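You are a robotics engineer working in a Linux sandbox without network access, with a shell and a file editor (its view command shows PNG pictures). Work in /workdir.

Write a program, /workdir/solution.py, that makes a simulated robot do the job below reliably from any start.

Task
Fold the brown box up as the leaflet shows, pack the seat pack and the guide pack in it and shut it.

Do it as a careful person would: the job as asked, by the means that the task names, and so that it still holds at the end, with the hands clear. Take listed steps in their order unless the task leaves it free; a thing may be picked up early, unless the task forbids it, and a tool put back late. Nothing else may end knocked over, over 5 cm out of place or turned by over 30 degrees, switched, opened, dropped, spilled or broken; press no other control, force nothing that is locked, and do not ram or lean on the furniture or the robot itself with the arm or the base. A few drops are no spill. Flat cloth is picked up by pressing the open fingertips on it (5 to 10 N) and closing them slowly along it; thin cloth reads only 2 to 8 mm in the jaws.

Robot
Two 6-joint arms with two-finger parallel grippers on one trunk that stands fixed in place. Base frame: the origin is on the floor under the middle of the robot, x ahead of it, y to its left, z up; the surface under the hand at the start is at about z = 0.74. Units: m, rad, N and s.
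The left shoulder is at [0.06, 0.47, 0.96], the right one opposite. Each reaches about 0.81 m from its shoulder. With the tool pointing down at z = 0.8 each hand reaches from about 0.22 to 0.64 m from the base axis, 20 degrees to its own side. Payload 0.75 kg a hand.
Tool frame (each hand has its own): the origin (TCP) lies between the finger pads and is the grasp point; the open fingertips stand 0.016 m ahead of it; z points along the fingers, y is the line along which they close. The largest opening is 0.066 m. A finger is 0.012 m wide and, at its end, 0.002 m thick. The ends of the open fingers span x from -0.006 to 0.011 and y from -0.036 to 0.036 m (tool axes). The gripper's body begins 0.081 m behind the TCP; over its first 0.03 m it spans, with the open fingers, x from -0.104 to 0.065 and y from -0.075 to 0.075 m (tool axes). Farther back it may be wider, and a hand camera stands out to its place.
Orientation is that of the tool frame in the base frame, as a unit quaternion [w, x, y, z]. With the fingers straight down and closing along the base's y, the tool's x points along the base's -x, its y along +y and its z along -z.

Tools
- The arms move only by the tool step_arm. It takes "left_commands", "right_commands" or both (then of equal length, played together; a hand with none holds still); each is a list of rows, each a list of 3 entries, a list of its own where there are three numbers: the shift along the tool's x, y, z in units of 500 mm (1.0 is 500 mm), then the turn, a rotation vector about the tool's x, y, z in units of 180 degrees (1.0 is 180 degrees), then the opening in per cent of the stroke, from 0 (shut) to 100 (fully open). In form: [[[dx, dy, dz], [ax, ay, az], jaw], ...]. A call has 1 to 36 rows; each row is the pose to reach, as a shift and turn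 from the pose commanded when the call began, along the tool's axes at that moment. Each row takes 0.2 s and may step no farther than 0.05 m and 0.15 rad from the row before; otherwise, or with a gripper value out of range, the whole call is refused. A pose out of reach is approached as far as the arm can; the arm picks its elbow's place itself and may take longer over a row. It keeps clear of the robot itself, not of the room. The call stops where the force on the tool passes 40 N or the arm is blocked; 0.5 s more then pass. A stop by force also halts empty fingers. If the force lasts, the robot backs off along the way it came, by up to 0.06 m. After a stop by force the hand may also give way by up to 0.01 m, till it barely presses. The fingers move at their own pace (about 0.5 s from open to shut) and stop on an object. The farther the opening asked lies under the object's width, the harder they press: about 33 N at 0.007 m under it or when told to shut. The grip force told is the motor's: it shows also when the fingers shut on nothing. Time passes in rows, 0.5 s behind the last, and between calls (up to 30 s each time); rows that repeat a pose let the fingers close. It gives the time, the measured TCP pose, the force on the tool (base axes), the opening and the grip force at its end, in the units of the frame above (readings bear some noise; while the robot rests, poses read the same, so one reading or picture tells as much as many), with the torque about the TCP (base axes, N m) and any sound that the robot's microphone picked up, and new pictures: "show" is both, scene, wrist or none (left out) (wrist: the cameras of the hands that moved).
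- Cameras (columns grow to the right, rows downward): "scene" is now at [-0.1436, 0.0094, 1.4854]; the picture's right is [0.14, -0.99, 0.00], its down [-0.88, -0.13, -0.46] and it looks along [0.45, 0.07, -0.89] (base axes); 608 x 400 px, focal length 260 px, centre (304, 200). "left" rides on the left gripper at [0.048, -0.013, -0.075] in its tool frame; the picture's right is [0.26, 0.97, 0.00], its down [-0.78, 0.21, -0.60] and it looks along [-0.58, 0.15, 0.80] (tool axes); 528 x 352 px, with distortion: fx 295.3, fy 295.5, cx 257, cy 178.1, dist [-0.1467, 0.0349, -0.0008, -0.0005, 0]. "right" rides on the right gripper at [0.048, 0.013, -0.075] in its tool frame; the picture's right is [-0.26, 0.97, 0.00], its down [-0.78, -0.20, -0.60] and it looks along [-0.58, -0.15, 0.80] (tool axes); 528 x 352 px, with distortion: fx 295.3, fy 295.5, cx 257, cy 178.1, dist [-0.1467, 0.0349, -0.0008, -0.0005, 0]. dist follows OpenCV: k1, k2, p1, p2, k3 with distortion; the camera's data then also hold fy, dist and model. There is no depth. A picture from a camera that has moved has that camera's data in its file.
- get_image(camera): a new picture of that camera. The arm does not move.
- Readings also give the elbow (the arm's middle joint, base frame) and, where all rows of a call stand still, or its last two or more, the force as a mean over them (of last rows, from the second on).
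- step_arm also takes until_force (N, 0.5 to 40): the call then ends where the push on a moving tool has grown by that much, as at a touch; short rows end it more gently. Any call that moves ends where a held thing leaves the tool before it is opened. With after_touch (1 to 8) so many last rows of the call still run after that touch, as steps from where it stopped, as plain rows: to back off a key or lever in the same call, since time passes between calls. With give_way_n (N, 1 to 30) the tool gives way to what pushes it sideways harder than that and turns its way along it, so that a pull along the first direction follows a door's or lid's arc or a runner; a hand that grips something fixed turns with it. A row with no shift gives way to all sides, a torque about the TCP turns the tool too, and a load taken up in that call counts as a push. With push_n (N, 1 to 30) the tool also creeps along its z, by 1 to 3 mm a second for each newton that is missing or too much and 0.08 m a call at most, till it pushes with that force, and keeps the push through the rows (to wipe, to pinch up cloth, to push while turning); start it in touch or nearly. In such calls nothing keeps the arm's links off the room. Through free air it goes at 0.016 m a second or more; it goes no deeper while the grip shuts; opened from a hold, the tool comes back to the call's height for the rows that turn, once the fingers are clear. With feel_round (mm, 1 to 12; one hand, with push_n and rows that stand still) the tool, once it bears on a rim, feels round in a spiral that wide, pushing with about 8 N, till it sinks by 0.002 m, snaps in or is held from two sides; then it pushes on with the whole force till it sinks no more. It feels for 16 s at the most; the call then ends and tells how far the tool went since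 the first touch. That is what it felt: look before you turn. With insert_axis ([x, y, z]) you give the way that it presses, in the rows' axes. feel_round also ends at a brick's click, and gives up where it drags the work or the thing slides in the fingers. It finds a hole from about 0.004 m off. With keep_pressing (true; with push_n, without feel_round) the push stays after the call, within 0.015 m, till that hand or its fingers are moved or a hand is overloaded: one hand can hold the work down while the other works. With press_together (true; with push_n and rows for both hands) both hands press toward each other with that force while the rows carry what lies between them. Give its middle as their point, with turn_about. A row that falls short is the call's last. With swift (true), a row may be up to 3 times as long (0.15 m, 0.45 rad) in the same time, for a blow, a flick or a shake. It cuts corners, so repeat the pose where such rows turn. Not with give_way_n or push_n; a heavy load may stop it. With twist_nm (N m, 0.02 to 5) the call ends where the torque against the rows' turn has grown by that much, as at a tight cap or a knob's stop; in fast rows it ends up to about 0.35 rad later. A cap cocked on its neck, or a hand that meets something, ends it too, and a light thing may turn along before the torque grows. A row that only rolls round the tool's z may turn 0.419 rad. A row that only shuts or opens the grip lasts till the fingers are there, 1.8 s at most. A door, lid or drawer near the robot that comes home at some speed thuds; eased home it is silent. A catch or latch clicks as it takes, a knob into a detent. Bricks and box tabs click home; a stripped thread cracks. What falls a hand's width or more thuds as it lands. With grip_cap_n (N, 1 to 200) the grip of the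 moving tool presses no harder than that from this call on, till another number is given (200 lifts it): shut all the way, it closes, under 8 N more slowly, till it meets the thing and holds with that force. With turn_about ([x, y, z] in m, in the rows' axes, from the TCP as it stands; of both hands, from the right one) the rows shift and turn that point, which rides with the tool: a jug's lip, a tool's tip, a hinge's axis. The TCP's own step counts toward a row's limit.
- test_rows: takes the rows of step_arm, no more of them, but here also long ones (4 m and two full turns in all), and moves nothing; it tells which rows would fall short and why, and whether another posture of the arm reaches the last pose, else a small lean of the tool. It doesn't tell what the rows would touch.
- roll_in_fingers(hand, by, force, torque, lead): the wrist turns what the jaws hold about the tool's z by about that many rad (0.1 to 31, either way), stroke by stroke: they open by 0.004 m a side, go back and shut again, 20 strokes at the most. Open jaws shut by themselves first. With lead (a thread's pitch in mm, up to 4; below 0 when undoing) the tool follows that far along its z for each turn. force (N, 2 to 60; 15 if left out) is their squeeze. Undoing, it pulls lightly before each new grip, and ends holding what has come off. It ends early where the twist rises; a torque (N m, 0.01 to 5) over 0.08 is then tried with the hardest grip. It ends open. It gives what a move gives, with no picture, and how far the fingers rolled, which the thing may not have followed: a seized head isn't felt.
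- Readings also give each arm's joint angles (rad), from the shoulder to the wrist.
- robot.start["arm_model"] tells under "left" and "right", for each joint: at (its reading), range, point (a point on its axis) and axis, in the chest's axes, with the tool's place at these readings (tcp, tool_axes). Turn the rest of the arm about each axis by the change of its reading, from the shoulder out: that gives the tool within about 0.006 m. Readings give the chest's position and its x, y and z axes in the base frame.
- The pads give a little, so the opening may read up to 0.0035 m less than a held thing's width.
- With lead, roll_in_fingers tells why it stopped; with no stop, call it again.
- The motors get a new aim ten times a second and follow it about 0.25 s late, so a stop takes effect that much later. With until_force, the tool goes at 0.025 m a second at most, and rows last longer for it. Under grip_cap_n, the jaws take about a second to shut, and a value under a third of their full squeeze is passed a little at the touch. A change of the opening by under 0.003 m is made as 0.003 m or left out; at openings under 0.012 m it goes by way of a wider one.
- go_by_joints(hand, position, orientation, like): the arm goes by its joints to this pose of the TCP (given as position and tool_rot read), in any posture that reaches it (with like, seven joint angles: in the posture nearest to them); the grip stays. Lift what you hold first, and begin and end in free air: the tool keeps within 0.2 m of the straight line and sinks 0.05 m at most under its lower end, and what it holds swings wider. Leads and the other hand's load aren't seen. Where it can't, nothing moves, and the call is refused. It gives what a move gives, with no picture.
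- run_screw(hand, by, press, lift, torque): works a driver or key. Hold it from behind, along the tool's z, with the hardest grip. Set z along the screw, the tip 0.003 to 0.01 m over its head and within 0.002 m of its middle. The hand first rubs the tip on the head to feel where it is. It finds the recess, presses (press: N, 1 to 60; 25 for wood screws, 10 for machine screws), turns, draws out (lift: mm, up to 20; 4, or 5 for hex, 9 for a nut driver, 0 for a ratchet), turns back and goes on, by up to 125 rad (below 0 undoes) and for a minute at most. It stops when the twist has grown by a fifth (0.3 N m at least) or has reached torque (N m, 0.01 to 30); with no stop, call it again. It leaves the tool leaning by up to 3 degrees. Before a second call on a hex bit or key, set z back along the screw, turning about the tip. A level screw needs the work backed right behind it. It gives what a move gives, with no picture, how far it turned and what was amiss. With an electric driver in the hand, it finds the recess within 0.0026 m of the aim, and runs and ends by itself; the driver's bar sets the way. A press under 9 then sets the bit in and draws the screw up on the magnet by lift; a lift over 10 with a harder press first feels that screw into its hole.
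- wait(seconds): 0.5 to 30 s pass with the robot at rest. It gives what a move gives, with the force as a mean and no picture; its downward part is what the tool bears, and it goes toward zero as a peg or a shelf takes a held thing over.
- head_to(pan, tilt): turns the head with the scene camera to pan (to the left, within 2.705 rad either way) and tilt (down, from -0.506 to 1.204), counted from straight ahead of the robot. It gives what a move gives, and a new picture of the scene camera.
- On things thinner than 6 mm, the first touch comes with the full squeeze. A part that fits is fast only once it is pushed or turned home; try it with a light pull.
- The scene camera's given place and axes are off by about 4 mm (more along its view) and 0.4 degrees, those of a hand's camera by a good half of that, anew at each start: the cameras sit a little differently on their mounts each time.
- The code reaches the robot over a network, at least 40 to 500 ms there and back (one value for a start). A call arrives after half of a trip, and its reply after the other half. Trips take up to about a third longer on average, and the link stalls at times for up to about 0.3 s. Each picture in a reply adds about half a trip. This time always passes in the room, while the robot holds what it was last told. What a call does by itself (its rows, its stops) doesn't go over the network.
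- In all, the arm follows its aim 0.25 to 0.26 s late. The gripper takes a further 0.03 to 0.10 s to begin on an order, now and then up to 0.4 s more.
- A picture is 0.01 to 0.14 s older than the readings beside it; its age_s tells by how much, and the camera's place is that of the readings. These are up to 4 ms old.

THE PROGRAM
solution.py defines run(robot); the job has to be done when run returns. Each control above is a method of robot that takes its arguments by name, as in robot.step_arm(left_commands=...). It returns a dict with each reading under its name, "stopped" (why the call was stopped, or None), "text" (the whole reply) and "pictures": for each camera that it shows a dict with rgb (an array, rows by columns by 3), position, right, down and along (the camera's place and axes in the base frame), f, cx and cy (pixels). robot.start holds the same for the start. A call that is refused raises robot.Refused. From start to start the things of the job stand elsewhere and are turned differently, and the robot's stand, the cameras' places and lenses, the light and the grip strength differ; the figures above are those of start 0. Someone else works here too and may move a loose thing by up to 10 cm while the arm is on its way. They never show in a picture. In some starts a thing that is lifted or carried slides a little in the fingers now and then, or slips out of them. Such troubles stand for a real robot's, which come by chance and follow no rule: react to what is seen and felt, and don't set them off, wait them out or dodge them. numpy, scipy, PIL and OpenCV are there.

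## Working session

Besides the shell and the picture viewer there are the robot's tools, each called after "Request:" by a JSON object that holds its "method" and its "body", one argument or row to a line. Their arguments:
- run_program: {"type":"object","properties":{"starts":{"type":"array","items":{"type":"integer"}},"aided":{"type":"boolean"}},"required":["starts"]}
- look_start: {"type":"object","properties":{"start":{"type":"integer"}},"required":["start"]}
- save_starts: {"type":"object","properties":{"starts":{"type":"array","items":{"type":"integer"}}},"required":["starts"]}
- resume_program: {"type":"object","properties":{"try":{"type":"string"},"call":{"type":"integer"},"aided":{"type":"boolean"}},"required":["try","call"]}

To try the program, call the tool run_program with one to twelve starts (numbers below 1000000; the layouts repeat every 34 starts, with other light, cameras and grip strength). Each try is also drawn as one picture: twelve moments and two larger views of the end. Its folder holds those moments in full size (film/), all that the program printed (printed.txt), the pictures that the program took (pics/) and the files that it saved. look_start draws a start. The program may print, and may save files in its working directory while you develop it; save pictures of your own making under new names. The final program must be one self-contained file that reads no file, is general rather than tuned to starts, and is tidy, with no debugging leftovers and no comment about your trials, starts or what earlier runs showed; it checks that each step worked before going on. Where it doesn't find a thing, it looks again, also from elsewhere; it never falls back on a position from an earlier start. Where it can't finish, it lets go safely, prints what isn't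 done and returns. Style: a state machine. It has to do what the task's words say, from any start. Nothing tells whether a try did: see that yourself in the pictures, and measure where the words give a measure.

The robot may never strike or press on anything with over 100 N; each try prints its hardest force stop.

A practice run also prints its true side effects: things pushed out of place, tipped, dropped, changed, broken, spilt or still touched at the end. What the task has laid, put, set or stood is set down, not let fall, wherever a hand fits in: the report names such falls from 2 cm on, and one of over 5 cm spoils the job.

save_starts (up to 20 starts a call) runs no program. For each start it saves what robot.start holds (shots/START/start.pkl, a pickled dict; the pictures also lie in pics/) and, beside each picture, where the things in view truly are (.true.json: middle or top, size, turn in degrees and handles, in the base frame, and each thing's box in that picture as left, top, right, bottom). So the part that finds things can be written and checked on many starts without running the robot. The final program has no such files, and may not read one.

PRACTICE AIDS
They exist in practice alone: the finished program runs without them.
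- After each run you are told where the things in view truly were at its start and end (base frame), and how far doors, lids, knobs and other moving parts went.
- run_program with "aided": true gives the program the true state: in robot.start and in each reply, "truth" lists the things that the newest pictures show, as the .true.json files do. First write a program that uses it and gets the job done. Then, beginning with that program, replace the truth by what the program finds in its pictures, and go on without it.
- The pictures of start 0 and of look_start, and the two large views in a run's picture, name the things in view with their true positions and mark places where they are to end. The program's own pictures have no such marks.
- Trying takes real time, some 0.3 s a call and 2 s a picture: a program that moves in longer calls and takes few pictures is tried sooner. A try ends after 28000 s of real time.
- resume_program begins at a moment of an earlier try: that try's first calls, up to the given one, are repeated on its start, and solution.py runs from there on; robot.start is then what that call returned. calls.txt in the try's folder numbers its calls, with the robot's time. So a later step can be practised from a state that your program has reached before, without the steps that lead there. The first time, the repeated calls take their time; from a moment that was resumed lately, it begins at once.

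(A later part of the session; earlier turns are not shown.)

```bash
cd /workdir && python3 - <<'E'
import cv2,glob,numpy as np
rows=[]
for s in (214,215,216,218):
    F=sorted(glob.glob(f'runs/093_start{s}/film/*.png'))
    a,b=cv2.imread(F[0]),cv2.imread(F[-1])
    print(a.shape)
    t=np.hstack([a,b]); t=cv2.resize(t,None,fx=900/t.shape[1],fy=900/t.shape[1]); cv2.putText(t,str(s),(3,20),0,.7,(0,0,255),2); rows.append(t)
cv2.imwrite('/tmp/b.png',np.vstack([np.hstack(rows[:2]),np.hstack(rows[2:])]))
E
```

```text
(400, 640, 3)
(400, 640, 3)
(400, 640, 3)
(400, 640, 3)
```

View /tmp/b.png

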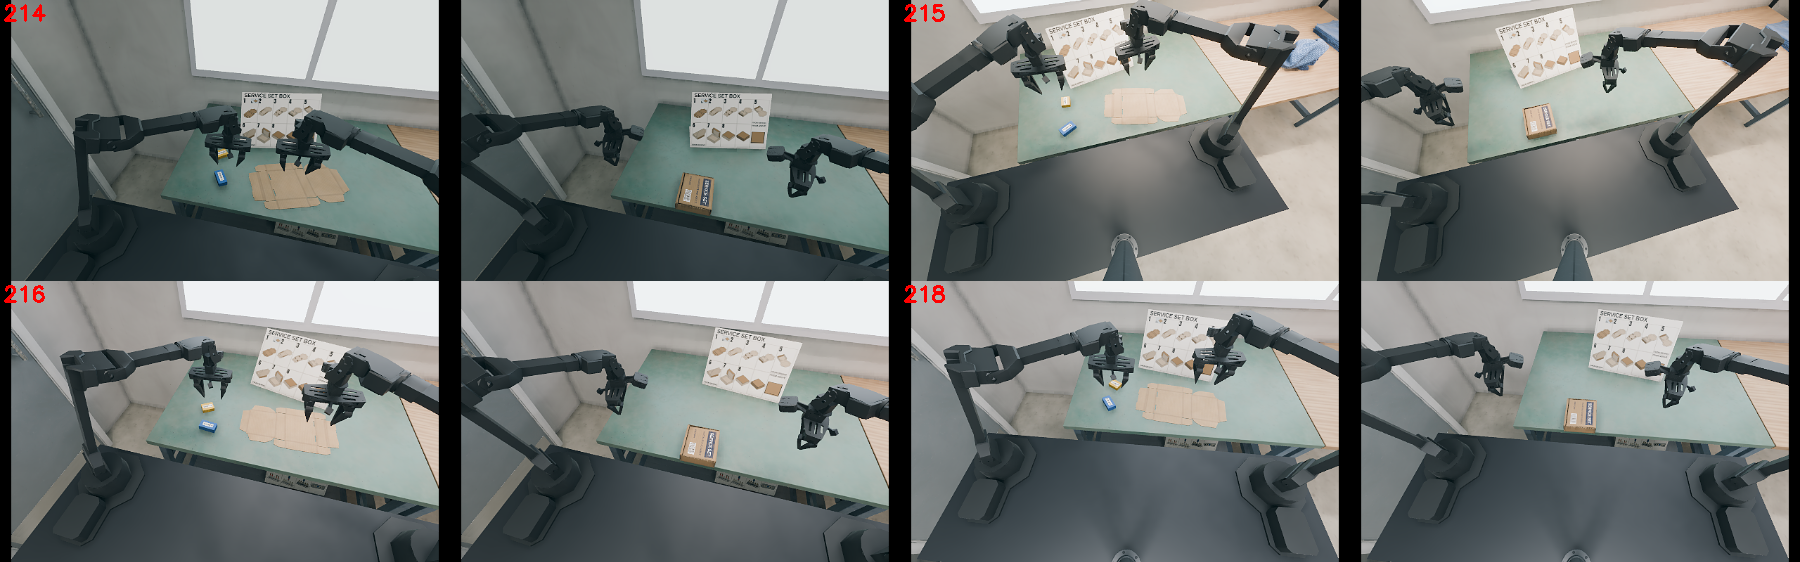

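View /workdir/runs/093_start214/film.png

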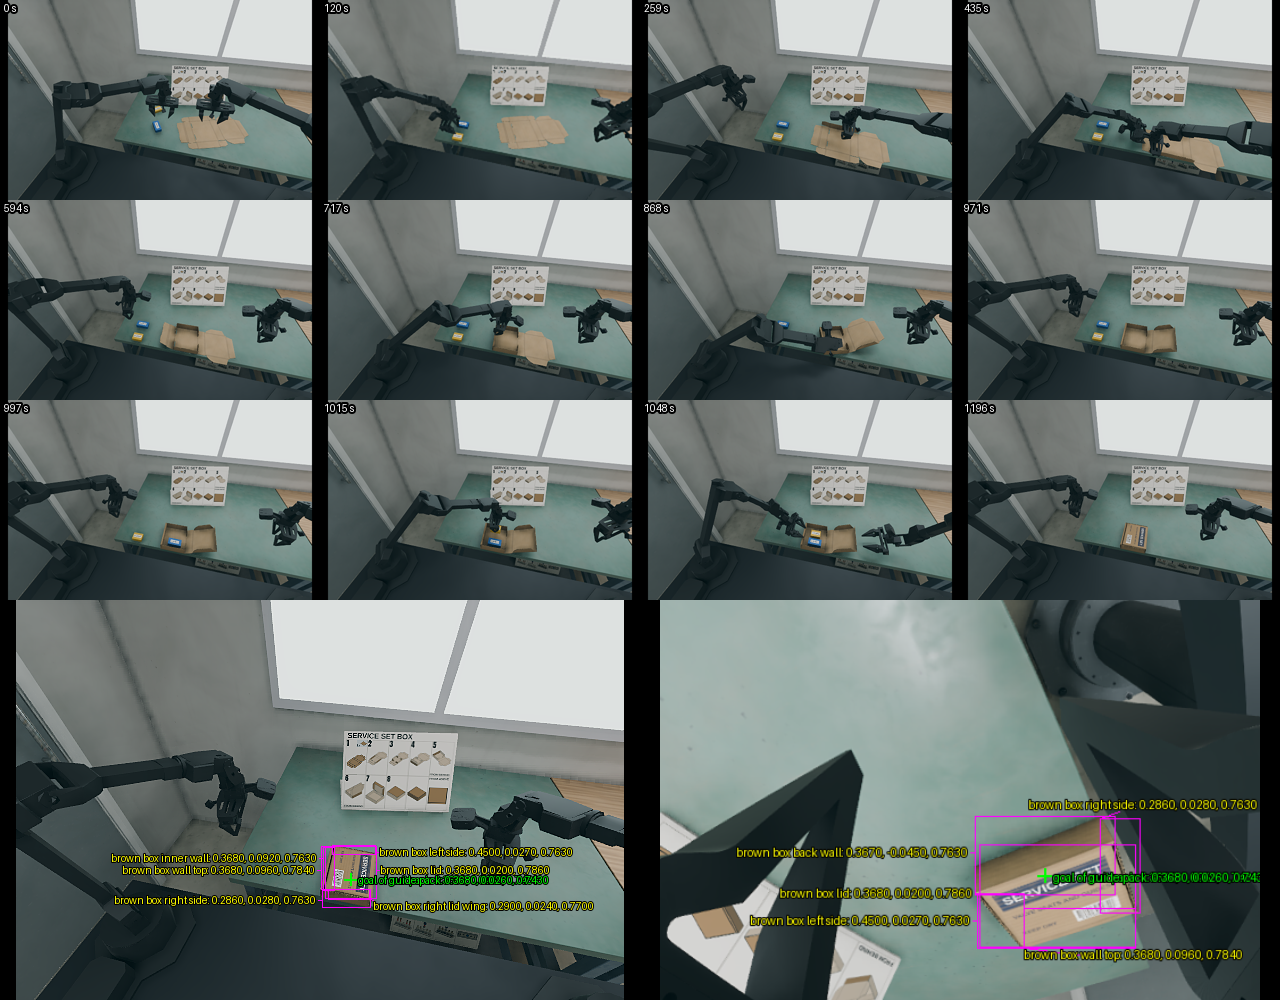

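Request:
{"method": "run_program", "body": {
  "starts": [224,225,226,227,228,229,230,231,232,233,234,235]
}}

```text
start 224: the program ran to its end; ended at 1259 s after 506 calls; force stops 2, the hardest at 40 N; side effects: none; picture: runs/094_start224/film.png
truly, at the start (base frame, m): brown box middle [0.343, -0.165, 0.741], turned 15.0 degrees; seat pack middle [0.316, 0.238, 0.752], turned -174.0 degrees; brown box inside top [0.342, -0.163, 0.743], turned 15.0 degrees; guide pack middle [0.436, 0.153, 0.75], turned -103.0 degrees; brown box right side middle [0.442, -0.138, 0.741], turned to 0.0 degrees (shut 90.0, open 0.0); brown box front wall middle [0.367, -0.255, 0.741], turned to -0.0 degrees (shut 90.0, open 0.0); brown box lid flap middle [0.273, 0.091, 0.741], turned to 0.0 degrees (shut 90.0, open 0.0); brown box right front ear middle [0.467, -0.23, 0.741], turned to -0.0 degrees (shut 90.0, open 0.0); brown box wall top middle [0.374, -0.279, 0.741], turned to -0.0 degrees (shut 90.0, open 0.0); brown box back wall middle [0.318, -0.075, 0.741], turned to -0.0 degrees (shut 90.0, open 0.0); brown box right back ear middle [0.417, -0.048, 0.741], turned to 0.0 degrees (shut 90.0, open 0.0); brown box right lid wing middle [0.384, 0.037, 0.741], turned to 0.0 degrees (shut 90.0, open 0.0); brown box inner wall middle [0.38, -0.302, 0.741], turned to 0.0 degrees (shut 90.0, open 0.0); brown box lid middle [0.295, 0.01, 0.741], turned to 0.0 degrees (shut 90.0, open 0.0); brown box left side middle [0.243, -0.192, 0.741], turned to 0.0 degrees (shut 90.0, open 0.0); brown box left front ear middle [0.268, -0.284, 0.741], turned to -0.0 degrees (shut 90.0, open 0.0)
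truly, at the end (base frame, m): brown box inside top [0.373, 0.03, 0.743], turned -179.0 degrees; brown box wall top middle [0.372, 0.1, 0.785], turned to 89.5 degrees (shut 90.0, open 0.0); brown box front wall middle [0.372, 0.103, 0.763], turned to 89.3 degrees (shut 90.0, open 0.0); brown box back wall middle [0.374, -0.041, 0.763], turned to 88.5 degrees (shut 90.0, open 0.0); brown box inner wall middle [0.372, 0.096, 0.763], turned to 89.6 degrees (shut 90.0, open 0.0); brown box lid middle [0.373, 0.026, 0.783], turned to 92.9 degrees (shut 90.0, open 0.0); brown box right side middle [0.291, 0.03, 0.763], turned to 89.5 degrees (shut 90.0, open 0.0); leaflet middle [0.656, -0.08, 0.873], turned -82.0 degrees; brown box left side middle [0.455, 0.033, 0.763], turned to 89.5 degrees (shut 90.0, open 0.0)
truly, parts that move: brown box right side turns from 90 (shut) to 0 (open) degrees: 0 at the start, 0 to 142 on the way, 89.5 at the end; brown box front wall turns from 90 (shut) to 0 (open) degrees: -0 at the start, -2.1 to 90.7 on the way, 89.3 at the end; brown box lid flap turns from 90 (shut) to 0 (open) degrees: 0 at the start, -10.5 to 134.2 on the way, 87 at the end; brown box right front ear turns from 90 (shut) to 0 (open) degrees: -0 at the start, -17.2 to 145.8 on the way, 89.5 at the end; brown box wall top turns from 90 (shut) to 0 (open) degrees: -0 at the start, -0.1 to 94.1 on the way, 89.5 at the end; brown box back wall turns from 90 (shut) to 0 (open) degrees: -0 at the start, -1 to 90.6 on the way, 88.5 at the end; brown box right back ear turns from 90 (shut) to 0 (open) degrees: 0 at the start, -5.3 to 146.8 on the way, 89.4 at the end; brown box right lid wing turns from 90 (shut) to 0 (open) degrees: 0 at the start, -0.1 to 144.7 on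 the way, 87.5 at the end

start 225: the program ran to its end; ended at 1132 s after 411 calls; force stops 1, the hardest at 40 N; side effects: none; picture: runs/094_start225/film.png
truly, at the start (base frame, m): brown box middle [0.505, -0.169, 0.741], turned 167.0 degrees; seat pack middle [0.408, 0.103, 0.752], turned -166.0 degrees; brown box inside top [0.505, -0.171, 0.743], turned 167.0 degrees; guide pack middle [0.55, 0.056, 0.75], turned 79.0 degrees; brown box right side middle [0.405, -0.146, 0.741], turned to 0.0 degrees (shut 90.0, open 0.0); brown box right front ear middle [0.426, -0.053, 0.741], turned to -0.0 degrees (shut 90.0, open 0.0); brown box right back ear middle [0.385, -0.237, 0.741], turned to 0.0 degrees (shut 90.0, open 0.0); brown box right lid wing middle [0.374, -0.328, 0.741], turned to 0.0 degrees (shut 90.0, open 0.0); brown box inner wall middle [0.537, -0.03, 0.741], turned to 0.0 degrees (shut 90.0, open 0.0); brown box wall top middle [0.531, -0.054, 0.741], turned to -0.0 degrees (shut 90.0, open 0.0); brown box back wall middle [0.485, -0.26, 0.741], turned to -0.0 degrees (shut 90.0, open 0.0); brown box front wall middle [0.526, -0.078, 0.741], turned to -0.0 degrees (shut 90.0, open 0.0); brown box lid middle [0.466, -0.346, 0.741], turned to 0.0 degrees (shut 90.0, open 0.0); brown box left side middle [0.606, -0.191, 0.741], turned to 0.0 degrees (shut 90.0, open 0.0); brown box left back ear middle [0.586, -0.282, 0.741], turned to 0.0 degrees (shut 90.0, open 0.0); brown box lid flap middle [0.448, -0.427, 0.741], turned to 0.0 degrees (shut 90.0, open 0.0)
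truly, at the end (base frame, m): brown box inside top [0.372, 0.023, 0.743], turned 180.0 degrees; brown box wall top middle [0.373, 0.094, 0.785], turned to 90.4 degrees (shut 90.0, open 0.0); brown box back wall middle [0.372, -0.047, 0.763], turned to 89.9 degrees (shut 90.0, open 0.0); brown box front wall middle [0.373, 0.097, 0.763], turned to 89.3 degrees (shut 90.0, open 0.0); brown box inner wall middle [0.373, 0.09, 0.763], turned to 88.6 degrees (shut 90.0, open 0.0); brown box lid middle [0.372, 0.02, 0.781], turned to 92.9 degrees (shut 90.0, open 0.0); brown box right side middle [0.291, 0.026, 0.763], turned to 89.4 degrees (shut 90.0, open 0.0); brown box left side middle [0.454, 0.025, 0.763], turned to 89.4 degrees (shut 90.0, open 0.0)
truly, parts that move: brown box right side turns from 90 (shut) to 0 (open) degrees: 0 at the start, 0 to 144.3 on the way, 89.4 at the end; brown box right front ear turns from 90 (shut) to 0 (open) degrees: -0 at the start, -23.3 to 145.7 on the way, 89.5 at the end; brown box right back ear turns from 90 (shut) to 0 (open) degrees: 0 at the start, -9.4 to 147.1 on the way, 89.5 at the end; brown box right lid wing turns from 90 (shut) to 0 (open) degrees: 0 at the start, -0.6 to 144.8 on the way, 87.5 at the end; brown box inner wall turns from 90 (shut) to 0 (open) degrees: 0 at the start, 0 to 121.2 on the way, 88.6 at the end; brown box wall top turns from 90 (shut) to 0 (open) degrees: -0 at the start, -0.1 to 95.2 on the way, 90.4 at the end; brown box back wall turns from 90 (shut) to 0 (open) degrees: -0 at the start, -1 to 90.6 on the way, 89.9 at the end; brown box front wall turns from 90 (shut) to 0 (open) degrees: -0 at the start, -4.6 to 90.6 on the way, 89.3 at the end

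start 226: the program ran to its end; ended at 1149 s after 424 calls; force stops 1, the hardest at 40 N; side effects: none; picture: runs/094_start226/film.png
truly, at the start (base frame, m): brown box middle [0.398, -0.152, 0.741], turned -149.0 degrees; seat pack middle [0.317, 0.095, 0.752], turned -159.0 degrees; brown box inside top [0.399, -0.153, 0.743], turned -149.0 degrees; guide pack middle [0.474, 0.126, 0.75], turned -144.0 degrees; brown box back wall middle [0.446, -0.232, 0.741], turned to -0.0 degrees (shut 90.0, open 0.0); brown box right back ear middle [0.357, -0.284, 0.741], turned to 0.0 degrees (shut 90.0, open 0.0); brown box right side middle [0.31, -0.204, 0.741], turned to 0.0 degrees (shut 90.0, open 0.0); brown box lid middle [0.491, -0.308, 0.741], turned to 0.0 degrees (shut 90.0, open 0.0); brown box right lid wing middle [0.412, -0.358, 0.741], turned to 0.0 degrees (shut 90.0, open 0.0); brown box left back ear middle [0.534, -0.179, 0.741], turned to 0.0 degrees (shut 90.0, open 0.0); brown box left front ear middle [0.438, -0.017, 0.741], turned to -0.0 degrees (shut 90.0, open 0.0); brown box left side middle [0.487, -0.099, 0.741], turned to 0.0 degrees (shut 90.0, open 0.0); brown box front wall middle [0.351, -0.072, 0.741], turned to -0.0 degrees (shut 90.0, open 0.0); brown box inner wall middle [0.325, -0.029, 0.741], turned to 0.0 degrees (shut 90.0, open 0.0); brown box left lid wing middle [0.572, -0.262, 0.741], turned to 0.0 degrees (shut 90.0, open 0.0); brown box right front ear middle [0.261, -0.122, 0.741], turned to -0.0 degrees (shut 90.0, open 0.0)
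truly, at the end (base frame, m): brown box inside top [0.369, 0.033, 0.743], turned 180.0 degrees; brown box wall top middle [0.369, 0.104, 0.785], turned to 89.8 degrees (shut 90.0, open 0.0); brown box front wall middle [0.369, 0.107, 0.763], turned to 89.3 degrees (shut 90.0, open 0.0); brown box back wall middle [0.368, -0.037, 0.763], turned to 90.0 degrees (shut 90.0, open 0.0); brown box inner wall middle [0.369, 0.1, 0.763], turned to 89.3 degrees (shut 90.0, open 0.0); brown box lid middle [0.369, 0.03, 0.781], turned to 92.8 degrees (shut 90.0, open 0.0); brown box right side middle [0.287, 0.036, 0.763], turned to 89.4 degrees (shut 90.0, open 0.0); brown box right lid wing middle [0.291, 0.032, 0.765], turned to 87.5 degrees (shut 90.0, open 0.0); brown box left side middle [0.45, 0.035, 0.763], turned to 89.4 degrees (shut 90.0, open 0.0); leaflet middle [0.726, -0.249, 0.873], turned -90.0 degrees
truly, parts that move: brown box back wall turns from 90 (shut) to 0 (open) degrees: -0 at the start, -1 to 90.6 on the way, 90 at the end; brown box right back ear turns from 90 (shut) to 0 (open) degrees: 0 at the start, -2.2 to 146.5 on the way, 89.6 at the end; brown box right side turns from 90 (shut) to 0 (open) degrees: 0 at the start, 0 to 140.7 on the way, 89.4 at the end; brown box lid turns from 90 (shut) to 0 (open) degrees: 0 at the start, -1.3 to 92.9 on the way, 92.8 at the end; brown box right lid wing turns from 90 (shut) to 0 (open) degrees: 0 at the start, -0.3 to 144.5 on the way, 87.5 at the end; brown box left back ear turns from 90 (shut) to 0 (open) degrees: 0 at the start, -23.7 to 146.4 on the way, 86.7 at the end; brown box left front ear turns from 90 (shut) to 0 (open) degrees: -0 at the start, -23.8 to 142.4 on the way, 89.6 at the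 end; brown box left side turns from 90 (shut) to 0 (open) degrees: 0 at the start, 0 to 144.4 on the way, 89.4 at the end

start 227: the program ran to its end; ended at 1054 s after 401 calls; force stops 1, the hardest at 40 N; side effects: none; picture: runs/094_start227/film.png
truly, at the start (base frame, m): brown box middle [0.433, -0.032, 0.741], turned 166.0 degrees; seat pack middle [0.31, 0.201, 0.752], turned -48.0 degrees; brown box inside top [0.433, -0.033, 0.743], turned 166.0 degrees; guide pack middle [0.469, 0.253, 0.75], turned -165.0 degrees; brown box right side middle [0.333, -0.006, 0.741], turned to 0.0 degrees (shut 90.0, open 0.0); brown box right back ear middle [0.31, -0.096, 0.741], turned to 0.0 degrees (shut 90.0, open 0.0); brown box back wall middle [0.41, -0.122, 0.741], turned to -0.0 degrees (shut 90.0, open 0.0); brown box right front ear middle [0.357, 0.086, 0.741], turned to -0.0 degrees (shut 90.0, open 0.0); brown box front wall middle [0.456, 0.059, 0.741], turned to -0.0 degrees (shut 90.0, open 0.0); brown box wall top middle [0.462, 0.083, 0.741], turned to -0.0 degrees (shut 90.0, open 0.0); brown box right lid wing middle [0.297, -0.187, 0.741], turned to 0.0 degrees (shut 90.0, open 0.0); brown box inner wall middle [0.468, 0.107, 0.741], turned to 0.0 degrees (shut 90.0, open 0.0); brown box lid middle [0.388, -0.207, 0.741], turned to 0.0 degrees (shut 90.0, open 0.0); brown box left side middle [0.533, -0.057, 0.741], turned to 0.0 degrees (shut 90.0, open 0.0); brown box left back ear middle [0.51, -0.147, 0.741], turned to 0.0 degrees (shut 90.0, open 0.0); brown box left front ear middle [0.556, 0.035, 0.741], turned to -0.0 degrees (shut 90.0, open 0.0)
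truly, at the end (base frame, m): brown box inside top [0.37, 0.028, 0.743], turned -180.0 degrees; brown box wall top middle [0.369, 0.098, 0.784], turned to 90.9 degrees (shut 90.0, open 0.0); brown box front wall middle [0.369, 0.101, 0.763], turned to 89.3 degrees (shut 90.0, open 0.0); brown box back wall middle [0.37, -0.042, 0.763], turned to 89.8 degrees (shut 90.0, open 0.0); brown box inner wall middle [0.369, 0.094, 0.763], turned to 88.2 degrees (shut 90.0, open 0.0); brown box lid middle [0.37, 0.024, 0.782], turned to 92.6 degrees (shut 90.0, open 0.0); brown box right lid wing middle [0.292, 0.026, 0.765], turned to 87.5 degrees (shut 90.0, open 0.0); brown box right side middle [0.288, 0.029, 0.763], turned to 89.5 degrees (shut 90.0, open 0.0); brown box left side middle [0.451, 0.03, 0.763], turned to 89.4 degrees (shut 90.0, open 0.0); leaflet middle [0.705, -0.159, 0.873], turned -107.0 degrees
truly, parts that move: brown box right side turns from 90 (shut) to 0 (open) degrees: 0 at the start, 0 to 143.3 on the way, 89.5 at the end; brown box right back ear turns from 90 (shut) to 0 (open) degrees: 0 at the start, -20.7 to 147.1 on the way, 89.5 at the end; brown box back wall turns from 90 (shut) to 0 (open) degrees: -0 at the start, -1 to 90.6 on the way, 89.8 at the end; brown box right front ear turns from 90 (shut) to 0 (open) degrees: -0 at the start, -20.8 to 145.8 on the way, 89.5 at the end; brown box front wall turns from 90 (shut) to 0 (open) degrees: -0 at the start, -1.7 to 90.6 on the way, 89.3 at the end; brown box wall top turns from 90 (shut) to 0 (open) degrees: -0 at the start, -0.1 to 95 on the way, 90.9 at the end; brown box right lid wing turns from 90 (shut) to 0 (open) degrees: 0 at the start, 0 to 144.1 on the way, 87.5 at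 the end; brown box inner wall turns from 90 (shut) to 0 (open) degrees: 0 at the start, 0 to 121.3 on the way, 88.2 at the end

start 228: the program ran to its end; ended at 1190 s after 410 calls; force stops 1, the hardest at 40 N; side effects: none; picture: runs/094_start228/film.png
truly, at the start (base frame, m): brown box middle [0.408, -0.241, 0.741], turned 162.0 degrees; seat pack middle [0.306, 0.057, 0.752], turned 150.0 degrees; brown box inside top [0.408, -0.242, 0.743], turned 162.0 degrees; guide pack middle [0.564, 0.161, 0.75], turned 124.0 degrees; brown box right side middle [0.31, -0.208, 0.741], turned to 0.0 degrees (shut 90.0, open 0.0); brown box right back ear middle [0.281, -0.296, 0.741], turned to 0.0 degrees (shut 90.0, open 0.0); brown box back wall middle [0.379, -0.329, 0.741], turned to -0.0 degrees (shut 90.0, open 0.0); brown box right front ear middle [0.341, -0.117, 0.741], turned to -0.0 degrees (shut 90.0, open 0.0); brown box front wall middle [0.438, -0.152, 0.741], turned to -0.0 degrees (shut 90.0, open 0.0); brown box wall top middle [0.446, -0.128, 0.741], turned to -0.0 degrees (shut 90.0, open 0.0); brown box right lid wing middle [0.261, -0.386, 0.741], turned to 0.0 degrees (shut 90.0, open 0.0); brown box left side middle [0.506, -0.273, 0.741], turned to 0.0 degrees (shut 90.0, open 0.0); brown box lid middle [0.351, -0.412, 0.741], turned to 0.0 degrees (shut 90.0, open 0.0); brown box inner wall middle [0.453, -0.105, 0.741], turned to 0.0 degrees (shut 90.0, open 0.0); brown box left back ear middle [0.476, -0.361, 0.741], turned to 0.0 degrees (shut 90.0, open 0.0); brown box left front ear middle [0.536, -0.183, 0.741], turned to -0.0 degrees (shut 90.0, open 0.0)
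truly, at the end (base frame, m): brown box inside top [0.365, 0.024, 0.743], turned 179.0 degrees; brown box wall top middle [0.366, 0.094, 0.785], turned to 89.7 degrees (shut 90.0, open 0.0); brown box front wall middle [0.366, 0.098, 0.763], turned to 89.3 degrees (shut 90.0, open 0.0); brown box back wall middle [0.364, -0.046, 0.763], turned to 90.5 degrees (shut 90.0, open 0.0); brown box inner wall middle [0.366, 0.091, 0.763], turned to 89.4 degrees (shut 90.0, open 0.0); brown box lid middle [0.365, 0.021, 0.781], turned to 92.3 degrees (shut 90.0, open 0.0); brown box right side middle [0.284, 0.027, 0.763], turned to 89.6 degrees (shut 90.0, open 0.0); brown box left side middle [0.447, 0.025, 0.763], turned to 89.6 degrees (shut 90.0, open 0.0); leaflet middle [0.708, -0.282, 0.873], turned -93.0 degrees
truly, parts that move: brown box right side turns from 90 (shut) to 0 (open) degrees: 0 at the start, 0 to 144.3 on the way, 89.6 at the end; brown box right back ear turns from 90 (shut) to 0 (open) degrees: 0 at the start, -23.3 to 147.1 on the way, 90 at the end; brown box back wall turns from 90 (shut) to 0 (open) degrees: -0 at the start, -1.3 to 90.8 on the way, 90.5 at the end; brown box right front ear turns from 90 (shut) to 0 (open) degrees: -0 at the start, -23.3 to 145.9 on the way, 89.5 at the end; brown box front wall turns from 90 (shut) to 0 (open) degrees: -0 at the start, -2.9 to 90.6 on the way, 89.3 at the end; brown box wall top turns from 90 (shut) to 0 (open) degrees: -0 at the start, -0.1 to 94 on the way, 89.7 at the end; brown box right lid wing turns from 90 (shut) to 0 (open) degrees: 0 at the start, 0 to 144.6 on the way, 87.5 at the end; brown box left side turns from 90 (shut) to 0 (open) degrees: 0 at the start, 0 to 141 on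 the way, 89.6 at the end

start 229: the program ran to its end; ended at 1217 s after 483 calls; force stops 2, the hardest at 40 N; side effects: none; picture: runs/094_start229/film.png
truly, at the start (base frame, m): brown box middle [0.364, -0.237, 0.741], turned 53.0 degrees; seat pack middle [0.31, 0.22, 0.752], turned -136.0 degrees; brown box inside top [0.362, -0.236, 0.743], turned 53.0 degrees; guide pack middle [0.418, 0.239, 0.75], turned 19.0 degrees; brown box front wall middle [0.438, -0.293, 0.741], turned to -0.0 degrees (shut 90.0, open 0.0); brown box wall top middle [0.458, -0.308, 0.741], turned to -0.0 degrees (shut 90.0, open 0.0); brown box inner wall middle [0.478, -0.322, 0.741], turned to 0.0 degrees (shut 90.0, open 0.0); brown box right front ear middle [0.502, -0.212, 0.741], turned to -0.0 degrees (shut 90.0, open 0.0); brown box right lid wing middle [0.272, -0.052, 0.741], turned to 0.0 degrees (shut 90.0, open 0.0); brown box left front ear middle [0.378, -0.376, 0.741], turned to -0.0 degrees (shut 90.0, open 0.0); brown box right side middle [0.426, -0.154, 0.741], turned to 0.0 degrees (shut 90.0, open 0.0); brown box right back ear middle [0.351, -0.099, 0.741], turned to 0.0 degrees (shut 90.0, open 0.0); brown box left side middle [0.302, -0.319, 0.741], turned to 0.0 degrees (shut 90.0, open 0.0); brown box back wall middle [0.289, -0.181, 0.741], turned to -0.0 degrees (shut 90.0, open 0.0); brown box lid middle [0.219, -0.128, 0.741], turned to -0.0 degrees (shut 90.0, open 0.0); brown box left back ear middle [0.228, -0.264, 0.741], turned to 0.0 degrees (shut 90.0, open 0.0)
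truly, at the end (base frame, m): brown box inside top [0.374, 0.024, 0.743], turned 180.0 degrees; brown box wall top middle [0.374, 0.095, 0.784], turned to 90.7 degrees (shut 90.0, open 0.0); brown box back wall middle [0.374, -0.045, 0.763], turned to 89.9 degrees (shut 90.0, open 0.0); brown box front wall middle [0.374, 0.098, 0.763], turned to 89.3 degrees (shut 90.0, open 0.0); brown box inner wall middle [0.374, 0.091, 0.763], turned to 88.3 degrees (shut 90.0, open 0.0); brown box lid middle [0.374, 0.021, 0.781], turned to 93.0 degrees (shut 90.0, open 0.0); brown box right lid wing middle [0.296, 0.023, 0.765], turned to 87.5 degrees (shut 90.0, open 0.0); brown box right side middle [0.292, 0.026, 0.763], turned to 89.5 degrees (shut 90.0, open 0.0); brown box left side middle [0.456, 0.026, 0.763], turned to 89.4 degrees (shut 90.0, open 0.0); leaflet middle [0.673, -0.086, 0.873], turned -98.0 degrees
truly, parts that move: brown box front wall turns from 90 (shut) to 0 (open) degrees: -0 at the start, -4.8 to 90.7 on the way, 89.3 at the end; brown box wall top turns from 90 (shut) to 0 (open) degrees: -0 at the start, -0.1 to 95 on the way, 90.7 at the end; brown box inner wall turns from 90 (shut) to 0 (open) degrees: 0 at the start, 0 to 121.7 on the way, 88.3 at the end; brown box right front ear turns from 90 (shut) to 0 (open) degrees: -0 at the start, -23.5 to 146.4 on the way, 89.5 at the end; brown box right lid wing turns from 90 (shut) to 0 (open) degrees: 0 at the start, 0 to 144.4 on the way, 87.5 at the end; brown box left front ear turns from 90 (shut) to 0 (open) degrees: -0 at the start, -18.1 to 146.3 on the way, 89.6 at the end; brown box right side turns from 90 (shut) to 0 (open) degrees: 0 at the start, 0 to 144.4 on the way, 89.5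 at the end; brown box right back ear turns from 90 (shut) to 0 (open) degrees: 0 at the start, -23.5 to 146.2 on the way, 89.5 at the end

start 230: the program ran to its end; ended at 1056 s after 404 calls; force stops 1, the hardest at 40 N; side effects: none; picture: runs/094_start230/film.png
truly, at the start (base frame, m): brown box middle [0.509, -0.175, 0.741], turned -174.0 degrees; seat pack middle [0.444, 0.222, 0.752], turned 55.0 degrees; brown box inside top [0.509, -0.177, 0.743], turned -174.0 degrees; guide pack middle [0.537, 0.156, 0.75], turned 154.0 degrees; brown box right side middle [0.406, -0.187, 0.741], turned to 0.0 degrees (shut 90.0, open 0.0); brown box right back ear middle [0.417, -0.279, 0.741], turned to 0.0 degrees (shut 90.0, open 0.0); brown box right front ear middle [0.396, -0.092, 0.741], turned to -0.0 degrees (shut 90.0, open 0.0); brown box back wall middle [0.519, -0.268, 0.741], turned to -0.0 degrees (shut 90.0, open 0.0); brown box front wall middle [0.499, -0.083, 0.741], turned to -0.0 degrees (shut 90.0, open 0.0); brown box right lid wing middle [0.437, -0.368, 0.741], turned to 0.0 degrees (shut 90.0, open 0.0); brown box wall top middle [0.496, -0.058, 0.741], turned to -0.0 degrees (shut 90.0, open 0.0); brown box inner wall middle [0.493, -0.034, 0.741], turned to 0.0 degrees (shut 90.0, open 0.0); brown box lid middle [0.529, -0.356, 0.741], turned to 0.0 degrees (shut 90.0, open 0.0); brown box left side middle [0.612, -0.164, 0.741], turned to 0.0 degrees (shut 90.0, open 0.0); brown box left back ear middle [0.622, -0.256, 0.741], turned to 0.0 degrees (shut 90.0, open 0.0); brown box left front ear middle [0.601, -0.069, 0.741], turned to -0.0 degrees (shut 90.0, open 0.0)
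truly, at the end (base frame, m): brown box inside top [0.362, 0.027, 0.743], turned -180.0 degrees; brown box wall top middle [0.362, 0.098, 0.784], turned to 91.2 degrees (shut 90.0, open 0.0); brown box front wall middle [0.362, 0.101, 0.763], turned to 89.3 degrees (shut 90.0, open 0.0); brown box back wall middle [0.363, -0.043, 0.763], turned to 88.2 degrees (shut 90.0, open 0.0); brown box inner wall middle [0.362, 0.094, 0.763], turned to 87.9 degrees (shut 90.0, open 0.0); brown box lid flap middle [0.362, 0.09, 0.766], turned to 87.4 degrees (shut 90.0, open 0.0); brown box lid middle [0.362, 0.023, 0.784], turned to 92.3 degrees (shut 90.0, open 0.0); brown box right lid wing middle [0.285, 0.025, 0.768], turned to 87.4 degrees (shut 90.0, open 0.0); brown box right side middle [0.281, 0.029, 0.763], turned to 89.6 degrees (shut 90.0, open 0.0); brown box left side middle [0.444, 0.029, 0.763], turned to 89.4 degrees (shut 90.0, open 0.0)
truly, parts that move: brown box right side turns from 90 (shut) to 0 (open) degrees: 0 at the start, 0 to 141.1 on the way, 89.6 at the end; brown box right back ear turns from 90 (shut) to 0 (open) degrees: 0 at the start, -14 to 146.4 on the way, 89.4 at the end; brown box right front ear turns from 90 (shut) to 0 (open) degrees: -0 at the start, -14 to 145.4 on the way, 89.5 at the end; brown box back wall turns from 90 (shut) to 0 (open) degrees: -0 at the start, -0.9 to 90.6 on the way, 88.2 at the end; brown box front wall turns from 90 (shut) to 0 (open) degrees: -0 at the start, -3.3 to 90.7 on the way, 89.3 at the end; brown box right lid wing turns from 90 (shut) to 0 (open) degrees: 0 at the start, -0.2 to 143.9 on the way, 87.4 at the end; brown box wall top turns from 90 (shut) to 0 (open) degrees: -0 at the start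, -0.1 to 94.9 on the way, 91.2 at the end; brown box inner wall turns from 90 (shut) to 0 (open) degrees: 0 at the start, 0 to 121.5 on the way, 87.9 at the end

start 231: the program ran to its end; ended at 1162 s after 491 calls; force stops 1, the hardest at 40 N; side effects: none; picture: runs/094_start231/film.png
truly, at the start (base frame, m): brown box middle [0.478, -0.174, 0.741], turned 40.0 degrees; seat pack middle [0.342, 0.134, 0.752], turned -116.0 degrees; brown box inside top [0.477, -0.173, 0.743], turned 40.0 degrees; guide pack middle [0.477, 0.109, 0.75], turned -26.0 degrees; brown box left back ear middle [0.34, -0.168, 0.741], turned to 0.0 degrees (shut 90.0, open 0.0); brown box left side middle [0.399, -0.24, 0.741], turned to 0.0 degrees (shut 90.0, open 0.0); brown box lid flap middle [0.31, 0.03, 0.741], turned to 0.0 degrees (shut 90.0, open 0.0); brown box back wall middle [0.419, -0.102, 0.741], turned to -0.0 degrees (shut 90.0, open 0.0); brown box right lid wing middle [0.433, 0.027, 0.741], turned to 0.0 degrees (shut 90.0, open 0.0); brown box left lid wing middle [0.289, -0.092, 0.741], turned to 0.0 degrees (shut 90.0, open 0.0); brown box left front ear middle [0.459, -0.313, 0.741], turned to -0.0 degrees (shut 90.0, open 0.0); brown box lid middle [0.363, -0.034, 0.741], turned to 0.0 degrees (shut 90.0, open 0.0); brown box front wall middle [0.538, -0.246, 0.741], turned to -0.0 degrees (shut 90.0, open 0.0); brown box wall top middle [0.553, -0.265, 0.741], turned to -0.0 degrees (shut 90.0, open 0.0); brown box right back ear middle [0.499, -0.037, 0.741], turned to 0.0 degrees (shut 90.0, open 0.0); brown box right side middle [0.558, -0.109, 0.741], turned to 0.0 degrees (shut 90.0, open 0.0)
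truly, at the end (base frame, m): brown box inside top [0.371, 0.029, 0.743], turned -180.0 degrees; brown box wall top middle [0.371, 0.099, 0.785], turned to 90.4 degrees (shut 90.0, open 0.0); brown box front wall middle [0.371, 0.103, 0.763], turned to 89.3 degrees (shut 90.0, open 0.0); brown box back wall middle [0.371, -0.041, 0.763], turned to 89.6 degrees (shut 90.0, open 0.0); brown box inner wall middle [0.371, 0.096, 0.763], turned to 88.7 degrees (shut 90.0, open 0.0); brown box lid middle [0.371, 0.026, 0.782], turned to 93.0 degrees (shut 90.0, open 0.0); brown box right lid wing middle [0.294, 0.027, 0.765], turned to 87.5 degrees (shut 90.0, open 0.0); brown box right side middle [0.29, 0.031, 0.763], turned to 89.5 degrees (shut 90.0, open 0.0); brown box left side middle [0.453, 0.031, 0.763], turned to 89.5 degrees (shut 90.0, open 0.0); leaflet middle [0.757, -0.232, 0.873], turned -83.0 degrees
truly, parts that move: brown box left back ear turns from 90 (shut) to 0 (open) degrees: 0 at the start, -18.7 to 146.1 on the way, 86.7 at the end; brown box left side turns from 90 (shut) to 0 (open) degrees: 0 at the start, 0 to 142.5 on the way, 89.5 at the end; brown box lid flap turns from 90 (shut) to 0 (open) degrees: 0 at the start, -11.3 to 134.3 on the way, 87.1 at the end; brown box back wall turns from 90 (shut) to 0 (open) degrees: -0 at the start, -1.1 to 90.7 on the way, 89.6 at the end; brown box right lid wing turns from 90 (shut) to 0 (open) degrees: 0 at the start, -0.2 to 144.3 on the way, 87.5 at the end; brown box left lid wing turns from 90 (shut) to 0 (open) degrees: 0 at the start, 0 to 144.9 on the way, 87.5 at the end; brown box left front ear turns from 90 (shut) to 0 (open) degrees: -0 at the start, -18.7 to 145.9 on the way, 89.6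 at the end; brown box lid turns from 90 (shut) to 0 (open) degrees: 0 at the start, -1.1 to 93 on the way, 93 at the end
pack: stopped in row 6 (left hand): the held thing left the tool; the commanded pose is now the measured one

start 232: the program ran to its end; ended at 1104 s after 412 calls; force stops 2, the hardest at 40 N; side effects: none; picture: runs/094_start232/film.png
truly, at the start (base frame, m): brown box middle [0.375, -0.112, 0.741], turned 175.0 degrees; seat pack middle [0.341, 0.096, 0.752], turned -162.0 degrees; brown box inside top [0.375, -0.114, 0.743], turned 175.0 degrees; guide pack middle [0.444, 0.185, 0.75], turned 24.0 degrees; brown box back wall middle [0.368, -0.205, 0.741], turned to -0.0 degrees (shut 90.0, open 0.0); brown box left back ear middle [0.47, -0.213, 0.741], turned to 0.0 degrees (shut 90.0, open 0.0); brown box left side middle [0.478, -0.121, 0.741], turned to 0.0 degrees (shut 90.0, open 0.0); brown box lid middle [0.361, -0.293, 0.741], turned to 0.0 degrees (shut 90.0, open 0.0); brown box right back ear middle [0.265, -0.197, 0.741], turned to 0.0 degrees (shut 90.0, open 0.0); brown box right side middle [0.272, -0.104, 0.741], turned to 0.0 degrees (shut 90.0, open 0.0); brown box left lid wing middle [0.453, -0.303, 0.741], turned to 0.0 degrees (shut 90.0, open 0.0); brown box front wall middle [0.382, -0.019, 0.741], turned to -0.0 degrees (shut 90.0, open 0.0); brown box right lid wing middle [0.268, -0.288, 0.741], turned to 0.0 degrees (shut 90.0, open 0.0); brown box wall top middle [0.384, 0.005, 0.741], turned to -0.0 degrees (shut 90.0, open 0.0); brown box left front ear middle [0.485, -0.026, 0.741], turned to -0.0 degrees (shut 90.0, open 0.0); brown box right front ear middle [0.28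, -0.009, 0.741], turned to -0.0 degrees (shut 90.0, open 0.0)
truly, at the end (base frame, m): brown box inside top [0.374, 0.03, 0.743], turned 180.0 degrees; brown box wall top middle [0.374, 0.1, 0.785], turned to 90.4 degrees (shut 90.0, open 0.0); brown box front wall middle [0.374, 0.103, 0.763], turned to 89.3 degrees (shut 90.0, open 0.0); brown box back wall middle [0.373, -0.04, 0.763], turned to 89.7 degrees (shut 90.0, open 0.0); brown box inner wall middle [0.374, 0.096, 0.763], turned to 88.7 degrees (shut 90.0, open 0.0); brown box lid middle [0.374, 0.026, 0.781], turned to 93.0 degrees (shut 90.0, open 0.0); brown box right lid wing middle [0.296, 0.029, 0.765], turned to 87.5 degrees (shut 90.0, open 0.0); brown box right side middle [0.292, 0.032, 0.763], turned to 89.5 degrees (shut 90.0, open 0.0); brown box left side middle [0.455, 0.031, 0.763], turned to 89.4 degrees (shut 90.0, open 0.0); leaflet middle [0.682, -0.12, 0.873], turned -97.0 degrees
truly, parts that move: brown box back wall turns from 90 (shut) to 0 (open) degrees: -0 at the start, -1 to 90.6 on the way, 89.7 at the end; brown box left back ear turns from 90 (shut) to 0 (open) degrees: 0 at the start, -21.3 to 145.9 on the way, 89.5 at the end; brown box left side turns from 90 (shut) to 0 (open) degrees: 0 at the start, 0 to 143.5 on the way, 89.4 at the end; brown box lid turns from 90 (shut) to 0 (open) degrees: 0 at the start, -1.3 to 93.4 on the way, 93 at the end; brown box right back ear turns from 90 (shut) to 0 (open) degrees: 0 at the start, -9.1 to 146.8 on the way, 89.5 at the end; brown box right side turns from 90 (shut) to 0 (open) degrees: 0 at the start, 0 to 143.9 on the way, 89.5 at the end; brown box left lid wing turns from 90 (shut) to 0 (open) degrees: 0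 at the start, 0 to 145.3 on the way, 87.5 at the end; brown box front wall turns from 90 (shut) to 0 (open) degrees: -0 at the start, -3.3 to 90.7 on the way, 89.3 at the end

start 233: the program ran to its end; ended at 1142 s after 400 calls; force stops 2, the hardest at 40 N; side effects: none; picture: runs/094_start233/film.png
truly, at the start (base frame, m): brown box middle [0.492, -0.076, 0.741], turned -177.0 degrees; seat pack middle [0.411, 0.244, 0.752], turned 54.0 degrees; brown box inside top [0.492, -0.078, 0.743], turned -177.0 degrees; guide pack middle [0.505, 0.172, 0.75], turned 98.0 degrees; brown box right side middle [0.389, -0.082, 0.741], turned to 0.0 degrees (shut 90.0, open 0.0); brown box right back ear middle [0.394, -0.174, 0.741], turned to 0.0 degrees (shut 90.0, open 0.0); brown box right front ear middle [0.384, 0.013, 0.741], turned to -0.0 degrees (shut 90.0, open 0.0); brown box right lid wing middle [0.409, -0.265, 0.741], turned to 0.0 degrees (shut 90.0, open 0.0); brown box back wall middle [0.497, -0.169, 0.741], turned to -0.0 degrees (shut 90.0, open 0.0); brown box front wall middle [0.487, 0.017, 0.741], turned to -0.0 degrees (shut 90.0, open 0.0); brown box lid middle [0.502, -0.257, 0.741], turned to 0.0 degrees (shut 90.0, open 0.0); brown box wall top middle [0.485, 0.042, 0.741], turned to -0.0 degrees (shut 90.0, open 0.0); brown box inner wall middle [0.484, 0.066, 0.741], turned to 0.0 degrees (shut 90.0, open 0.0); brown box left side middle [0.595, -0.07, 0.741], turned to 0.0 degrees (shut 90.0, open 0.0); brown box left back ear middle [0.6, -0.163, 0.741], turned to 0.0 degrees (shut 90.0, open 0.0); brown box lid flap middle [0.506, -0.34, 0.741], turned to 0.0 degrees (shut 90.0, open 0.0)
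truly, at the end (base frame, m): brown box inside top [0.369, 0.029, 0.743], turned -179.0 degrees; brown box wall top middle [0.368, 0.1, 0.785], turned to 90.5 degrees (shut 90.0, open 0.0); brown box front wall middle [0.368, 0.103, 0.763], turned to 89.3 degrees (shut 90.0, open 0.0); brown box back wall middle [0.37, -0.041, 0.763], turned to 89.4 degrees (shut 90.0, open 0.0); brown box inner wall middle [0.368, 0.096, 0.763], turned to 88.6 degrees (shut 90.0, open 0.0); brown box lid middle [0.369, 0.026, 0.782], turned to 93.0 degrees (shut 90.0, open 0.0); brown box right lid wing middle [0.291, 0.027, 0.765], turned to 87.5 degrees (shut 90.0, open 0.0); brown box right side middle [0.287, 0.03, 0.763], turned to 89.5 degrees (shut 90.0, open 0.0); brown box left side middle [0.451, 0.032, 0.763], turned to 89.4 degrees (shut 90.0, open 0.0)
truly, parts that move: brown box right side turns from 90 (shut) to 0 (open) degrees: 0 at the start, 0 to 143.9 on the way, 89.5 at the end; brown box right back ear turns from 90 (shut) to 0 (open) degrees: 0 at the start, -22.2 to 146.1 on the way, 89.5 at the end; brown box right front ear turns from 90 (shut) to 0 (open) degrees: -0 at the start, -22.3 to 146.3 on the way, 89.5 at the end; brown box right lid wing turns from 90 (shut) to 0 (open) degrees: 0 at the start, 0 to 145.7 on the way, 87.5 at the end; brown box back wall turns from 90 (shut) to 0 (open) degrees: -0 at the start, -1 to 90.6 on the way, 89.4 at the end; brown box front wall turns from 90 (shut) to 0 (open) degrees: -0 at the start, -4.1 to 90.6 on the way, 89.3 at the end; brown box lid turns from 90 (shut) to 0 (open) degrees: 0 at the start, -1.9 to 93 on the way, 93 at the end; brown box wall top turns from 90 (shut) to 0 (open) degrees: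 -0 at the start, -0.1 to 95.1 on the way, 90.5 at the end

start 234: the program ran to its end; ended at 1106 s after 444 calls; force stops 2, the hardest at 40 N; side effects: none; picture: runs/094_start234/film.png
truly, at the start (base frame, m): brown box middle [0.351, -0.226, 0.741], turned -179.0 degrees; seat pack middle [0.313, 0.166, 0.752], turned -140.0 degrees; brown box inside top [0.351, -0.228, 0.743], turned -179.0 degrees; guide pack middle [0.402, 0.108, 0.75], turned 178.0 degrees; brown box left back ear middle [0.455, -0.317, 0.741], turned to 0.0 degrees (shut 90.0, open 0.0); brown box left side middle [0.454, -0.224, 0.741], turned to 0.0 degrees (shut 90.0, open 0.0); brown box back wall middle [0.353, -0.32, 0.741], turned to -0.0 degrees (shut 90.0, open 0.0); brown box left lid wing middle [0.448, -0.408, 0.741], turned to 0.0 degrees (shut 90.0, open 0.0); brown box lid middle [0.354, -0.408, 0.741], turned to 0.0 degrees (shut 90.0, open 0.0); leaflet middle [0.636, -0.17, 0.873], turned -103.0 degrees; brown box left front ear middle [0.451, -0.129, 0.741], turned to -0.0 degrees (shut 90.0, open 0.0); brown box front wall middle [0.349, -0.133, 0.741], turned to -0.0 degrees (shut 90.0, open 0.0); brown box right back ear middle [0.25, -0.321, 0.741], turned to 0.0 degrees (shut 90.0, open 0.0); brown box right side middle [0.247, -0.229, 0.741], turned to 0.0 degrees (shut 90.0, open 0.0); brown box wall top middle [0.348, -0.108, 0.741], turned to -0.0 degrees (shut 90.0, open 0.0); brown box right lid wing middle [0.261, -0.412, 0.741], turned to 0.0 degrees (shut 90.0, open 0.0)
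truly, at the end (base frame, m): brown box inside top [0.369, 0.028, 0.743], turned 180.0 degrees; brown box wall top middle [0.369, 0.098, 0.785], turned to 89.5 degrees (shut 90.0, open 0.0); brown box front wall middle [0.369, 0.102, 0.763], turned to 89.3 degrees (shut 90.0, open 0.0); brown box inner wall middle [0.369, 0.095, 0.763], turned to 89.5 degrees (shut 90.0, open 0.0); brown box back wall middle [0.368, -0.042, 0.763], turned to 90.4 degrees (shut 90.0, open 0.0); leaflet middle [0.64, -0.17, 0.873], turned -102.0 degrees; brown box lid middle [0.369, 0.025, 0.781], turned to 92.4 degrees (shut 90.0, open 0.0); brown box right side middle [0.287, 0.03, 0.763], turned to 89.5 degrees (shut 90.0, open 0.0); brown box left side middle [0.45, 0.029, 0.763], turned to 89.4 degrees (shut 90.0, open 0.0)
truly, parts that move: brown box left back ear turns from 90 (shut) to 0 (open) degrees: 0 at the start, -23 to 146.8 on the way, 89.9 at the end; brown box left side turns from 90 (shut) to 0 (open) degrees: 0 at the start, 0 to 144.2 on the way, 89.4 at the end; brown box back wall turns from 90 (shut) to 0 (open) degrees: -0 at the start, -1 to 90.6 on the way, 90.4 at the end; brown box left lid wing turns from 90 (shut) to 0 (open) degrees: 0 at the start, 0 to 144.3 on the way, 87.5 at the end; brown box lid turns from 90 (shut) to 0 (open) degrees: 0 at the start, -2.4 to 92.7 on the way, 92.4 at the end; brown box left front ear turns from 90 (shut) to 0 (open) degrees: -0 at the start, -23.1 to 146 on the way, 89.6 at the end; brown box front wall turns from 90 (shut) to 0 (open) degrees: -0 at the start, -2.4 to 90.7 on the way, 89.3 at the end; brown box right back ear turns from 90 (shut) to 0 (open) degrees: 0 at the start, -7.6 to 146.4 on the way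, 89.9 at the end

start 235: the program ran to its end; ended at 1025 s after 389 calls; force stops 2, the hardest at 40 N; side effects: none; picture: runs/094_start235/film.png
truly, at the start (base frame, m): brown box middle [0.401, -0.123, 0.741], turned 176.0 degrees; seat pack middle [0.311, 0.24, 0.752], turned -22.0 degrees; brown box inside top [0.401, -0.125, 0.743], turned 176.0 degrees; guide pack middle [0.486, 0.213, 0.75], turned 150.0 degrees; brown box inner wall middle [0.411, 0.019, 0.741], turned to 0.0 degrees (shut 90.0, open 0.0); brown box right side middle [0.299, -0.116, 0.741], turned to 0.0 degrees (shut 90.0, open 0.0); brown box right back ear middle [0.293, -0.209, 0.741], turned to 0.0 degrees (shut 90.0, open 0.0); brown box wall top middle [0.409, -0.005, 0.741], turned to -0.0 degrees (shut 90.0, open 0.0); brown box right front ear middle [0.305, -0.021, 0.741], turned to -0.0 degrees (shut 90.0, open 0.0); brown box back wall middle [0.395, -0.216, 0.741], turned to -0.0 degrees (shut 90.0, open 0.0); brown box front wall middle [0.408, -0.03, 0.741], turned to -0.0 degrees (shut 90.0, open 0.0); brown box left side middle [0.504, -0.13, 0.741], turned to 0.0 degrees (shut 90.0, open 0.0); brown box right lid wing middle [0.296, -0.3, 0.741], turned to 0.0 degrees (shut 90.0, open 0.0); brown box lid middle [0.39, -0.304, 0.741], turned to 0.0 degrees (shut 90.0, open 0.0); brown box left back ear middle [0.498, -0.222, 0.741], turned to 0.0 degrees (shut 90.0, open 0.0); brown box left front ear middle [0.51, -0.034, 0.741], turned to -0.0 degrees (shut 90.0, open 0.0)
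truly, at the end (base frame, m): brown box inside top [0.371, 0.031, 0.743], turned -179.0 degrees; brown box wall top middle [0.37, 0.102, 0.784], turned to 90.8 degrees (shut 90.0, open 0.0); brown box front wall middle [0.37, 0.105, 0.763], turned to 89.3 degrees (shut 90.0, open 0.0); brown box inner wall middle [0.37, 0.098, 0.763], turned to 88.2 degrees (shut 90.0, open 0.0); brown box back wall middle [0.372, -0.038, 0.763], turned to 90.5 degrees (shut 90.0, open 0.0); brown box lid middle [0.371, 0.029, 0.781], turned to 92.4 degrees (shut 90.0, open 0.0); brown box right side middle [0.289, 0.032, 0.763], turned to 89.4 degrees (shut 90.0, open 0.0); leaflet middle [0.683, -0.168, 0.873], turned -104.0 degrees; brown box left side middle [0.452, 0.034, 0.763], turned to 89.4 degrees (shut 90.0, open 0.0)
truly, parts that move: brown box inner wall turns from 90 (shut) to 0 (open) degrees: 0 at the start, 0 to 121.3 on the way, 88.2 at the end; brown box right side turns from 90 (shut) to 0 (open) degrees: 0 at the start, 0 to 142.1 on the way, 89.4 at the end; brown box right back ear turns from 90 (shut) to 0 (open) degrees: 0 at the start, -17.4 to 146.6 on the way, 89.9 at the end; brown box wall top turns from 90 (shut) to 0 (open) degrees: -0 at the start, -0.1 to 95.1 on the way, 90.8 at the end; brown box right front ear turns from 90 (shut) to 0 (open) degrees: -0 at the start, -17.4 to 146.2 on the way, 89.5 at the end; brown box back wall turns from 90 (shut) to 0 (open) degrees: -0 at the start, -1 to 90.6 on the way, 90.5 at the end; brown box front wall turns from 90 (shut) to 0 (open) degrees: -0 at the start, -3.5 to 90.6 on the way, 89.3 at the end; brown box left side turns from 90 (shut) to 0 (open) degrees: 0 at the start, 0 to 143.5 on the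 way, 89.4 at the end
```

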